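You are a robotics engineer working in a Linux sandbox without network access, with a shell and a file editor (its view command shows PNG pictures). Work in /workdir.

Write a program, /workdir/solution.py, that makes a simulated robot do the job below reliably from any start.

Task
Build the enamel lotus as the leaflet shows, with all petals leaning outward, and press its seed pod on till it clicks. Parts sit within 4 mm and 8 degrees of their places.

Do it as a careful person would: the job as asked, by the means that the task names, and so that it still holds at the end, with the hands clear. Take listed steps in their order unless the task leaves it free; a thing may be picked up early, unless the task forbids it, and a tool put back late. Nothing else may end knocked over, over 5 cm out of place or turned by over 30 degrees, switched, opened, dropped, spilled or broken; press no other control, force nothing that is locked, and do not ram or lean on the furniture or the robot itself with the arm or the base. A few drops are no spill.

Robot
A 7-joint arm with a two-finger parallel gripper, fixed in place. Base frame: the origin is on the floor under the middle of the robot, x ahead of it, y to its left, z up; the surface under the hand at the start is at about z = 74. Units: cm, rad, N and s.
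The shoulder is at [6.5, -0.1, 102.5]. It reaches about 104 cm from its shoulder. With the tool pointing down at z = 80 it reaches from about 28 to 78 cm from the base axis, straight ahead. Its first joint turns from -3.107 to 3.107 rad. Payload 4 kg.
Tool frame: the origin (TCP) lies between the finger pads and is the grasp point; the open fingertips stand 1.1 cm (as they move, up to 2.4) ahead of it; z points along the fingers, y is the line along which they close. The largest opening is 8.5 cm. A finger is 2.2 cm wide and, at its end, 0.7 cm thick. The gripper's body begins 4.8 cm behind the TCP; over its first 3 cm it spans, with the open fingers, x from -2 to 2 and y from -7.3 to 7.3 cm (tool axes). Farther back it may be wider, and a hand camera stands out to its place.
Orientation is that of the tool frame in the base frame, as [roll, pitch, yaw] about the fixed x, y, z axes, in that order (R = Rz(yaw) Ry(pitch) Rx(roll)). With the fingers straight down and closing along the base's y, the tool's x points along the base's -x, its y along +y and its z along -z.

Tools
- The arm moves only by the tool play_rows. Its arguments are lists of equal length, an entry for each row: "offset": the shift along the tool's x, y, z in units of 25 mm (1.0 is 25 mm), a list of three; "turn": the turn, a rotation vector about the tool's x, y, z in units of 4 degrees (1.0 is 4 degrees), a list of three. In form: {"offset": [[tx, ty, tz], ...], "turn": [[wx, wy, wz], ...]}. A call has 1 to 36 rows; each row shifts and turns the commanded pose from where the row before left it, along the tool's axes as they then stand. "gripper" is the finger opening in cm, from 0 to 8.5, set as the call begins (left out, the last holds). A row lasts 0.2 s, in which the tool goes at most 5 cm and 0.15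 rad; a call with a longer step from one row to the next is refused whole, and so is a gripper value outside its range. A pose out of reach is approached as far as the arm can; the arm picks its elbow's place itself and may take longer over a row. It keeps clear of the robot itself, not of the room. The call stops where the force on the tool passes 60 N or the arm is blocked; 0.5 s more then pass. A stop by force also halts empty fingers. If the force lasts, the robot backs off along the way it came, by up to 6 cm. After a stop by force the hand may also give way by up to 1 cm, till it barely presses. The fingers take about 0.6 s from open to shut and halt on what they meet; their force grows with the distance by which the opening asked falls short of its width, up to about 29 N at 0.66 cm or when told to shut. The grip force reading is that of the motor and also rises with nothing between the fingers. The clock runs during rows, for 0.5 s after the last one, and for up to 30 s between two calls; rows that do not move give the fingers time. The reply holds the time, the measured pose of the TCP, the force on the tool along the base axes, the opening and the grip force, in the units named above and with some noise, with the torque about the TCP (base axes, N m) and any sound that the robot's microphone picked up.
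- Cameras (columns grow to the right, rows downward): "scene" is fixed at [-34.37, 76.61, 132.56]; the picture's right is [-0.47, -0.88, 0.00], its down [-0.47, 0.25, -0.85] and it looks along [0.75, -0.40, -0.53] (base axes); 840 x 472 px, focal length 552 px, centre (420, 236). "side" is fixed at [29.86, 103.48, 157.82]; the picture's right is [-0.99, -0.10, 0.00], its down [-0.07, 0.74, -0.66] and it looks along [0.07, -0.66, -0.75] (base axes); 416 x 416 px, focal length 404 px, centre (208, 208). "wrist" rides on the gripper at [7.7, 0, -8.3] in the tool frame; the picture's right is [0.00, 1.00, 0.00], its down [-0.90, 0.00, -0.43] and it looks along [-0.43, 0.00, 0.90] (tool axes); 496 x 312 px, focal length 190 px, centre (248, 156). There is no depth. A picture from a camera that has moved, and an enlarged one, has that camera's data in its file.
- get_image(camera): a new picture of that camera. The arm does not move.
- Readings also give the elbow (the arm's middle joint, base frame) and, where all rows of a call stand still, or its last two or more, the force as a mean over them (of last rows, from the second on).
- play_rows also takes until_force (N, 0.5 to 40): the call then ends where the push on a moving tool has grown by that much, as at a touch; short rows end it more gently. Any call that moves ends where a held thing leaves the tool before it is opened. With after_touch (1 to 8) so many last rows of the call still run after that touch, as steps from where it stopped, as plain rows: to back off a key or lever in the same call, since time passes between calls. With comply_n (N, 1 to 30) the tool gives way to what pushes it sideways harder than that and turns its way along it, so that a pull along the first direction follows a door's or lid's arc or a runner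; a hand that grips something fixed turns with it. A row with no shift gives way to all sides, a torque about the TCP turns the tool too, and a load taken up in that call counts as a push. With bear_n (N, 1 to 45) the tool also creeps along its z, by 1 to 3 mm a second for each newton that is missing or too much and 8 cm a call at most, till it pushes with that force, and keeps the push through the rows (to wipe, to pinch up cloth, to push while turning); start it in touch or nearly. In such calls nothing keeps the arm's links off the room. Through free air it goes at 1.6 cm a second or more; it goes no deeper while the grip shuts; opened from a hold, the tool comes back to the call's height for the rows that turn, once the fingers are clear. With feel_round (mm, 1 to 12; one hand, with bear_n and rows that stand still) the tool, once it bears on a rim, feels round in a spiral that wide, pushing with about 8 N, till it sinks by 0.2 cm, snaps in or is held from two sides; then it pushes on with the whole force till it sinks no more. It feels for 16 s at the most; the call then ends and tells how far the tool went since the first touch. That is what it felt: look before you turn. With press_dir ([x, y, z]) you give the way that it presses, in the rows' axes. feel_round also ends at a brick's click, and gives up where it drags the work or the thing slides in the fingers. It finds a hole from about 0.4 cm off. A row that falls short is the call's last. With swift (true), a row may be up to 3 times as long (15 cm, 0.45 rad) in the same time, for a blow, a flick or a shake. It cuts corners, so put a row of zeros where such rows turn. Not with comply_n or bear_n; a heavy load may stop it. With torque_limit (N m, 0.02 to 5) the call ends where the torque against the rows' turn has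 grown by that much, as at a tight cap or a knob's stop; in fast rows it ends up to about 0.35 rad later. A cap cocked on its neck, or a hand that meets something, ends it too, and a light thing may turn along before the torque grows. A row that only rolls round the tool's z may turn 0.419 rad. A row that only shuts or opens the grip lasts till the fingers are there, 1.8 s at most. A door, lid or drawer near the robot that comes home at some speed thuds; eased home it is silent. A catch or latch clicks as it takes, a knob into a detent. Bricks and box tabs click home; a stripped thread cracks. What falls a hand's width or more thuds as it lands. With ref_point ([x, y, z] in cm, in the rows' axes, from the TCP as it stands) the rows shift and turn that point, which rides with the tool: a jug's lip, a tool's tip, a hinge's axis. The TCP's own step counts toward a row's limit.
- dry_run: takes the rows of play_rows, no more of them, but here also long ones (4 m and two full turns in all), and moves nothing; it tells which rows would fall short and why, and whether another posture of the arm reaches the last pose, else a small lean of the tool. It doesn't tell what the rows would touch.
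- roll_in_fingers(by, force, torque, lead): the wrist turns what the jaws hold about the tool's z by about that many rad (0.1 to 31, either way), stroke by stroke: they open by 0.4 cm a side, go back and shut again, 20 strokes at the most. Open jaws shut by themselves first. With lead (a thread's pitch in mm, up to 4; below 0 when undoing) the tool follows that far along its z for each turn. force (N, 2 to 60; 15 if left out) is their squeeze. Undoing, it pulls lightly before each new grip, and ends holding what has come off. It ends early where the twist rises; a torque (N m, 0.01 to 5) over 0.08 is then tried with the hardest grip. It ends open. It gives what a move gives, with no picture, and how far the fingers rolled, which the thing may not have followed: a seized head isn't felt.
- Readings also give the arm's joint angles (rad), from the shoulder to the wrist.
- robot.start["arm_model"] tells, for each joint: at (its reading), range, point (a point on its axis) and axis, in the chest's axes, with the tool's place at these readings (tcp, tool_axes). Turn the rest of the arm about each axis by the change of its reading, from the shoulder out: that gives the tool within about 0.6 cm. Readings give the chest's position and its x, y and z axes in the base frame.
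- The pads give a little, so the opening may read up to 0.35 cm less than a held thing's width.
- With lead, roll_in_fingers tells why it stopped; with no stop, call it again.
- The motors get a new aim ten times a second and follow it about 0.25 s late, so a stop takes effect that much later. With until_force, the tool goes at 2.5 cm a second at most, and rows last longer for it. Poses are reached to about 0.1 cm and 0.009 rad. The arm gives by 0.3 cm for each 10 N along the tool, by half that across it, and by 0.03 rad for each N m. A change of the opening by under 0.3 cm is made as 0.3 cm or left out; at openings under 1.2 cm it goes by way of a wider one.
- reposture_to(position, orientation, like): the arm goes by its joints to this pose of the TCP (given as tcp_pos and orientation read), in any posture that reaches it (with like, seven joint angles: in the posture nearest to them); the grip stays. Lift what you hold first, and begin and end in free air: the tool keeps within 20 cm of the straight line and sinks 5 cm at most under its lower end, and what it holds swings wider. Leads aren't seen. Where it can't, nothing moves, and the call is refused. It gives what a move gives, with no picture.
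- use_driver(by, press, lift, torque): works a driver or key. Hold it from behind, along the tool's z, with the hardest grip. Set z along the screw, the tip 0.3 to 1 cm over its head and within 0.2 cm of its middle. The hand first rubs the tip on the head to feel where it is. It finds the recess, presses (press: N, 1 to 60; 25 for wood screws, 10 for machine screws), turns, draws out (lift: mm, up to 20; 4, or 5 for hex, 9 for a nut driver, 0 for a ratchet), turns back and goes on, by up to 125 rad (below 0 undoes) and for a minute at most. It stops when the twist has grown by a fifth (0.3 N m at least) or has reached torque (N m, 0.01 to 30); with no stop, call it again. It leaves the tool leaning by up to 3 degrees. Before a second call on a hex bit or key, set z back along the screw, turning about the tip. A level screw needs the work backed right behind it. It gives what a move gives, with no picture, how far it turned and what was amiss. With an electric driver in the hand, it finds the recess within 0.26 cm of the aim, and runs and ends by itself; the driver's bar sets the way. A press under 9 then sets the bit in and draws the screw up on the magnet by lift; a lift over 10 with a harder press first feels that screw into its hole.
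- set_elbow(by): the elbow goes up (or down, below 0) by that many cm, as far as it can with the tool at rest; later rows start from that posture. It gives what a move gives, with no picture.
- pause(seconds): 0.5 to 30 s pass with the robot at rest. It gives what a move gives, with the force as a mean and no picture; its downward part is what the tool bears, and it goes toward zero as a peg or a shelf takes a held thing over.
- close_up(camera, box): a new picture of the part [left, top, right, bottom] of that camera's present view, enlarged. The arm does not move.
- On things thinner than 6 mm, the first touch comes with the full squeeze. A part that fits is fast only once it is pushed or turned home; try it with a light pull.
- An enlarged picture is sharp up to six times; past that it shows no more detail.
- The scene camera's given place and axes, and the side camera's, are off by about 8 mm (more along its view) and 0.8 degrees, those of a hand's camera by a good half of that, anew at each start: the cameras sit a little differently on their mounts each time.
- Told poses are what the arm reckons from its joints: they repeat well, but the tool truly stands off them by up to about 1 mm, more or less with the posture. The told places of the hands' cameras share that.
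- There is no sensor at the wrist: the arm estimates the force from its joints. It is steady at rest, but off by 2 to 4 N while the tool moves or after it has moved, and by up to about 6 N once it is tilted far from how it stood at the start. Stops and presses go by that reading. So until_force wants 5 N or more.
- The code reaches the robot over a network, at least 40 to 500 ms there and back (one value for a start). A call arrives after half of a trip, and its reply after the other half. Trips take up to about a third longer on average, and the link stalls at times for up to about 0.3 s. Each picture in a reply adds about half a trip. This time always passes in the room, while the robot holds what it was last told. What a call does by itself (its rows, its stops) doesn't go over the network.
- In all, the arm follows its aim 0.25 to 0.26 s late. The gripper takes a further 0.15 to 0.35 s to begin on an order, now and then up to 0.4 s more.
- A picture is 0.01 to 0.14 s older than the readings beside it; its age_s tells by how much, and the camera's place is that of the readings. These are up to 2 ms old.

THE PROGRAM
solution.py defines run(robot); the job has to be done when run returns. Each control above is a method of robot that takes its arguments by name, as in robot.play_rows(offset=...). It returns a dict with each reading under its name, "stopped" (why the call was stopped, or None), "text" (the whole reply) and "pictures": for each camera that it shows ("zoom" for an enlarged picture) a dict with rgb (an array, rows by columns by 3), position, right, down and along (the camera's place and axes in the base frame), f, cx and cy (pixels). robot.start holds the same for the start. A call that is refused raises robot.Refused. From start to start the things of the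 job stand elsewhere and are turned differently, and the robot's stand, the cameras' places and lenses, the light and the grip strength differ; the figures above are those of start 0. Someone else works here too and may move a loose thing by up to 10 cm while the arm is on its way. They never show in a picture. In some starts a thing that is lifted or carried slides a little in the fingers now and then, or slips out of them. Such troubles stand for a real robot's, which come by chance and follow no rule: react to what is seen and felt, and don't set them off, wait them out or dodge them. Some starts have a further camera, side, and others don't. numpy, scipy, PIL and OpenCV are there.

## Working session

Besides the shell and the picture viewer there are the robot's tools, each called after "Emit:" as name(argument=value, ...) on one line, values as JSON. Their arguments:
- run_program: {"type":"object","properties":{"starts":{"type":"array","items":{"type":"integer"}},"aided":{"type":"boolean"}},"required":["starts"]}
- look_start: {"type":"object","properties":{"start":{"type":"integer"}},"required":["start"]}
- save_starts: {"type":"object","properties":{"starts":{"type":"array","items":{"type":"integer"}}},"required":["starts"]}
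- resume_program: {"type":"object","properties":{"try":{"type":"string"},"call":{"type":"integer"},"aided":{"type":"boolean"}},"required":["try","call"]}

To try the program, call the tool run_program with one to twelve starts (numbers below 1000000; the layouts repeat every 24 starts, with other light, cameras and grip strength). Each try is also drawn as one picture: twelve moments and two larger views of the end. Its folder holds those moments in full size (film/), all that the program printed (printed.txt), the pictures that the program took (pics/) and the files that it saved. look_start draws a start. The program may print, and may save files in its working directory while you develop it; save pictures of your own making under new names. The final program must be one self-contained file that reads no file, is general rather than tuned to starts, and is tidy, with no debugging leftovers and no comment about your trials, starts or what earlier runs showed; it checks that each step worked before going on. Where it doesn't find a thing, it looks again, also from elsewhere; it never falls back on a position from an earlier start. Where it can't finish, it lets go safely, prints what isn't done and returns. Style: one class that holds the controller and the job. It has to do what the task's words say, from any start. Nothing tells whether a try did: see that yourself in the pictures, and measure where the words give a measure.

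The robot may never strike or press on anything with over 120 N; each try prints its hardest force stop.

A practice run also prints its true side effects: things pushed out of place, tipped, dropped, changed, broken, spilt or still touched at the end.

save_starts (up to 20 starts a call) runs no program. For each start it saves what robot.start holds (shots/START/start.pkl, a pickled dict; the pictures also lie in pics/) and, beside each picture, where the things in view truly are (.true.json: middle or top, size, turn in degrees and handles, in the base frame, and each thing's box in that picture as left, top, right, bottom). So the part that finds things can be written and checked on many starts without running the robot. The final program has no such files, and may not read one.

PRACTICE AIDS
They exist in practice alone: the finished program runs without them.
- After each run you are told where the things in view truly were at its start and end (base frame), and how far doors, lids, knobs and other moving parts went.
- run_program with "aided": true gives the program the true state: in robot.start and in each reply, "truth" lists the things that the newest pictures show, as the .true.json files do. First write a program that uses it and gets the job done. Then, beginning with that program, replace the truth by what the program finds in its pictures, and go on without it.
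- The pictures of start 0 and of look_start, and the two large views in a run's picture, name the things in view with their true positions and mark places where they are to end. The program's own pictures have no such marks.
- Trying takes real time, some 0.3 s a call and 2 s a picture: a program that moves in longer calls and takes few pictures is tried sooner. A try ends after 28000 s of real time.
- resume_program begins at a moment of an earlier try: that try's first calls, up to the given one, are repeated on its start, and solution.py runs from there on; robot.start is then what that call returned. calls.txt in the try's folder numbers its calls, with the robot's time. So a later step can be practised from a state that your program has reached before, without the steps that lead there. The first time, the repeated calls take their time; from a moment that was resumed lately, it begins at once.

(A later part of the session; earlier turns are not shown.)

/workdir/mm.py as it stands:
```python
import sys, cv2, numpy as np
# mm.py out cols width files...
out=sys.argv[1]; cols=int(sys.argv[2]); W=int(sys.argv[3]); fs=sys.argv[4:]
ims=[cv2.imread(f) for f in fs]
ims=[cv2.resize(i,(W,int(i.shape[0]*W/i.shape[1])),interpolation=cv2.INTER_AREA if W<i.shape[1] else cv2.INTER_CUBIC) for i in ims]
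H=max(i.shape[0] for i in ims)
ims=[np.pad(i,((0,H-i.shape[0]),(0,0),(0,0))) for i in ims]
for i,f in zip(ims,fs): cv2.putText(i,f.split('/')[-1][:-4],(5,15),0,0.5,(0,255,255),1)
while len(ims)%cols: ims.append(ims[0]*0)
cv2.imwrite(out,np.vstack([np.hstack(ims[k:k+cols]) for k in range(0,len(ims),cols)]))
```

View /workdir/start0/pics/000_scene.png

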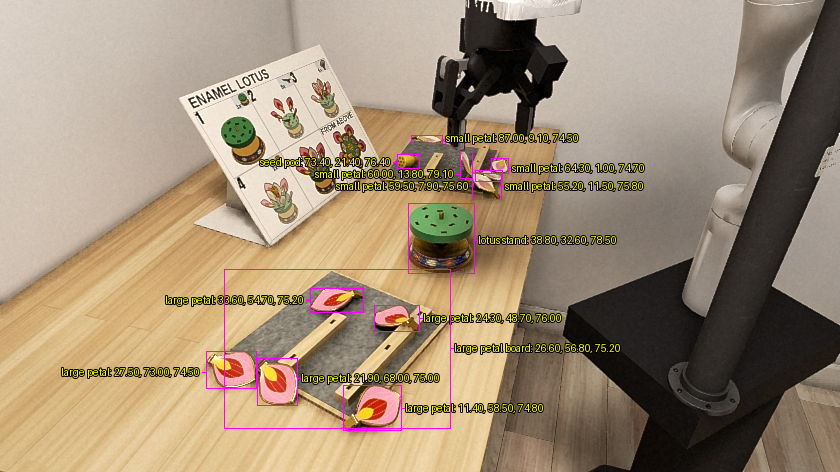

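```bash
cd /workdir; python3 mm.py v/a.png 3 640 $(for i in 1 2 3 4 5 6 7 8 9; do echo shots/$i/pics/000_scene.png; done); python3 mm.py v/b.png 4 480 $(for i in 0 1 2 3 4 5 6 7 8 9 10 11 12 13 14 15 16 17 18 19; do echo shots/$i/pics/000_wrist.png; done); python3 - <<'P'
import pickle,json,numpy as np
for i in range(20):
    s=pickle.load(open(f'shots/{i}/start.pkl','rb'))
    th={}
    for c in s['pictures']:
        for t in json.load(open(f'shots/{i}/pics/000_{c}.true.json'))['things']:
            th[(t['name'],tuple(t['centre']))]=t
    def f(n): 
        l=[t for t in th.values() if t['name']==n]; return (l[0]['centre'][:2],l[0]['yaw']) if l else None
    print(i,list(s['pictures']),s['tcp_pos'],np.round(s['orientation'],2),s['chest position'],f('lotus stand'),f('large petal board'),f('small petal board'),f('leaflet'),len(th))
print(s.keys()); print(set(t['name'] for t in th.values()))
P
```

```text
0 ['scene', 'wrist', 'side'] [16.26, 39.78, 107.28] [ 3.14 -0.   -3.14] [0.01, 0.02, 102.48] ([38.8, 32.6], 101.0) ([26.6, 56.8], -60.0) None None 13
1 ['scene', 'wrist', 'side'] [45.58, -6.1, 106.94] [3.14 0.   3.14] [0.01, -0.01, 102.49] ([50.4, 27.8], 94.0) None None None 12
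2 ['scene', 'wrist', 'side'] [11.89, 35.63, 110.94] [ 3.14 -0.   -3.14] [-0.01, -0.0, 102.47] ([35.3, 37.4], 26.0) None None None 12
3 ['scene', 'wrist', 'side'] [45.47, 6.83, 108.28] [-3.14  0.    3.14] [0.0, -0.0, 102.47] ([42.1, 26.5], 57.0) None ([63.8, 12.9], -57.0) None 13
4 ['scene', 'wrist', 'side'] [41.75, -4.22, 108.49] [-3.14  0.   -3.14] [-0.02, 0.0, 102.47] ([52.9, 6.4], 67.0) None ([54.5, -27.0], -90.0) None 13
5 ['scene', 'wrist', 'side'] [47.82, 25.83, 104.87] [-3.14  0.   -3.14] [0.0, 0.01, 102.48] ([34.0, 25.0], -1.0) None ([66.1, 9.1], -42.0) None 14
6 ['scene', 'wrist', 'side'] [29.04, 35.63, 105.03] [-3.14  0.    3.14] [-0.01, -0.01, 102.48] ([29.0, 44.4], 4.0) None ([50.1, 26.7], -40.0) None 14
7 ['scene', 'wrist', 'side'] [38.59, 23.18, 111.97] [-3.14  0.    3.14] [0.0, 0.0, 102.48] ([35.6, 36.3], -104.0) None None None 12
8 ['scene', 'wrist', 'side'] [43.18, 32.93, 105.49] [-3.14  0.   -3.14] [-0.0, 0.0, 102.47] ([47.2, 14.1], 94.0) ([59.6, 43.4], -89.0) None None 13
9 ['scene', 'wrist', 'side'] [45.55, 6.71, 103.93] [ 3.14  0.   -3.14] [0.01, -0.01, 102.49] ([49.2, 34.3], -158.0) None ([68.2, 15.9], -45.0) None 13
10 ['scene', 'wrist', 'side'] [45.94, 0.85, 104.92] [3.14 0.   3.14] [0.02, 0.01, 102.47] ([37.6, 41.4], 156.0) None ([60.8, 25.1], -40.0) None 13
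11 ['scene', 'wrist', 'side'] [45.77, -4.58, 109.4] [ 3.14  0.   -3.14] [-0.01, 0.0, 102.47] ([41.9, 43.5], -104.0) None None None 12
12 ['scene', 'wrist', 'side'] [45.89, -3.34, 107.92] [ 3.14  0.   -3.14] [-0.0, -0.01, 102.47] ([46.8, 32.4], 21.0) None ([67.7, 15.4], -47.0) None 13
13 ['scene', 'wrist', 'side'] [17.86, 38.78, 101.89] [-3.14  0.    3.14] [-0.0, 0.01, 102.49] ([39.6, 41.1], -104.0) ([21.1, 61.9], -51.0) None None 13
14 ['scene', 'wrist', 'side'] [33.08, 31.96, 106.04] [-3.14  0.   -3.14] [-0.0, -0.01, 102.5] ([44.9, 25.5], -45.0) ([27.2, 56.9], -45.0) None None 13
15 ['scene', 'wrist', 'side'] [37.09, 27.15, 109.08] [3.14 0.   3.14] [0.0, -0.02, 102.49] ([29.8, 38.3], 151.0) None ([63.0, 20.5], -46.0) None 13
16 ['scene', 'wrist', 'side'] [44.24, 12.42, 104.69] [3.14 0.   3.14] [0.01, 0.0, 102.48] ([37.2, 35.6], -50.0) None ([64.4, 18.7], -41.0) None 13
17 ['scene', 'wrist', 'side'] [54.2, -4.09, 101.23] [-3.14  0.   -3.14] [0.0, -0.02, 102.47] ([53.7, 8.2], 45.0) None ([54.5, -17.0], -90.0) None 14
18 ['scene', 'wrist', 'side'] [43.08, 16.05, 104.92] [-3.14  0.   -3.14] [0.0, 0.0, 102.49] ([32.4, 27.1], 0.0) None ([61.2, 15.9], -45.0) None 13
19 ['scene', 'wrist', 'side'] [42.6, -15.63, 106.31] [ 3.14 -0.    3.14] [0.02, -0.01, 102.5] ([48.2, 19.2], -45.0) None None None 12
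dict_keys(['stopped', 'text', 'time_s', 'tcp_pos', 'orientation', 'contact_force', 'moment', 'grip_width', 'grip_force', 'joint angles', 'elbow', 'chest position', 'chest axes', 'pictures', 'arm_model'])
{'seed pod', 'lotus stand', 'large petal', 'small petal'}
```

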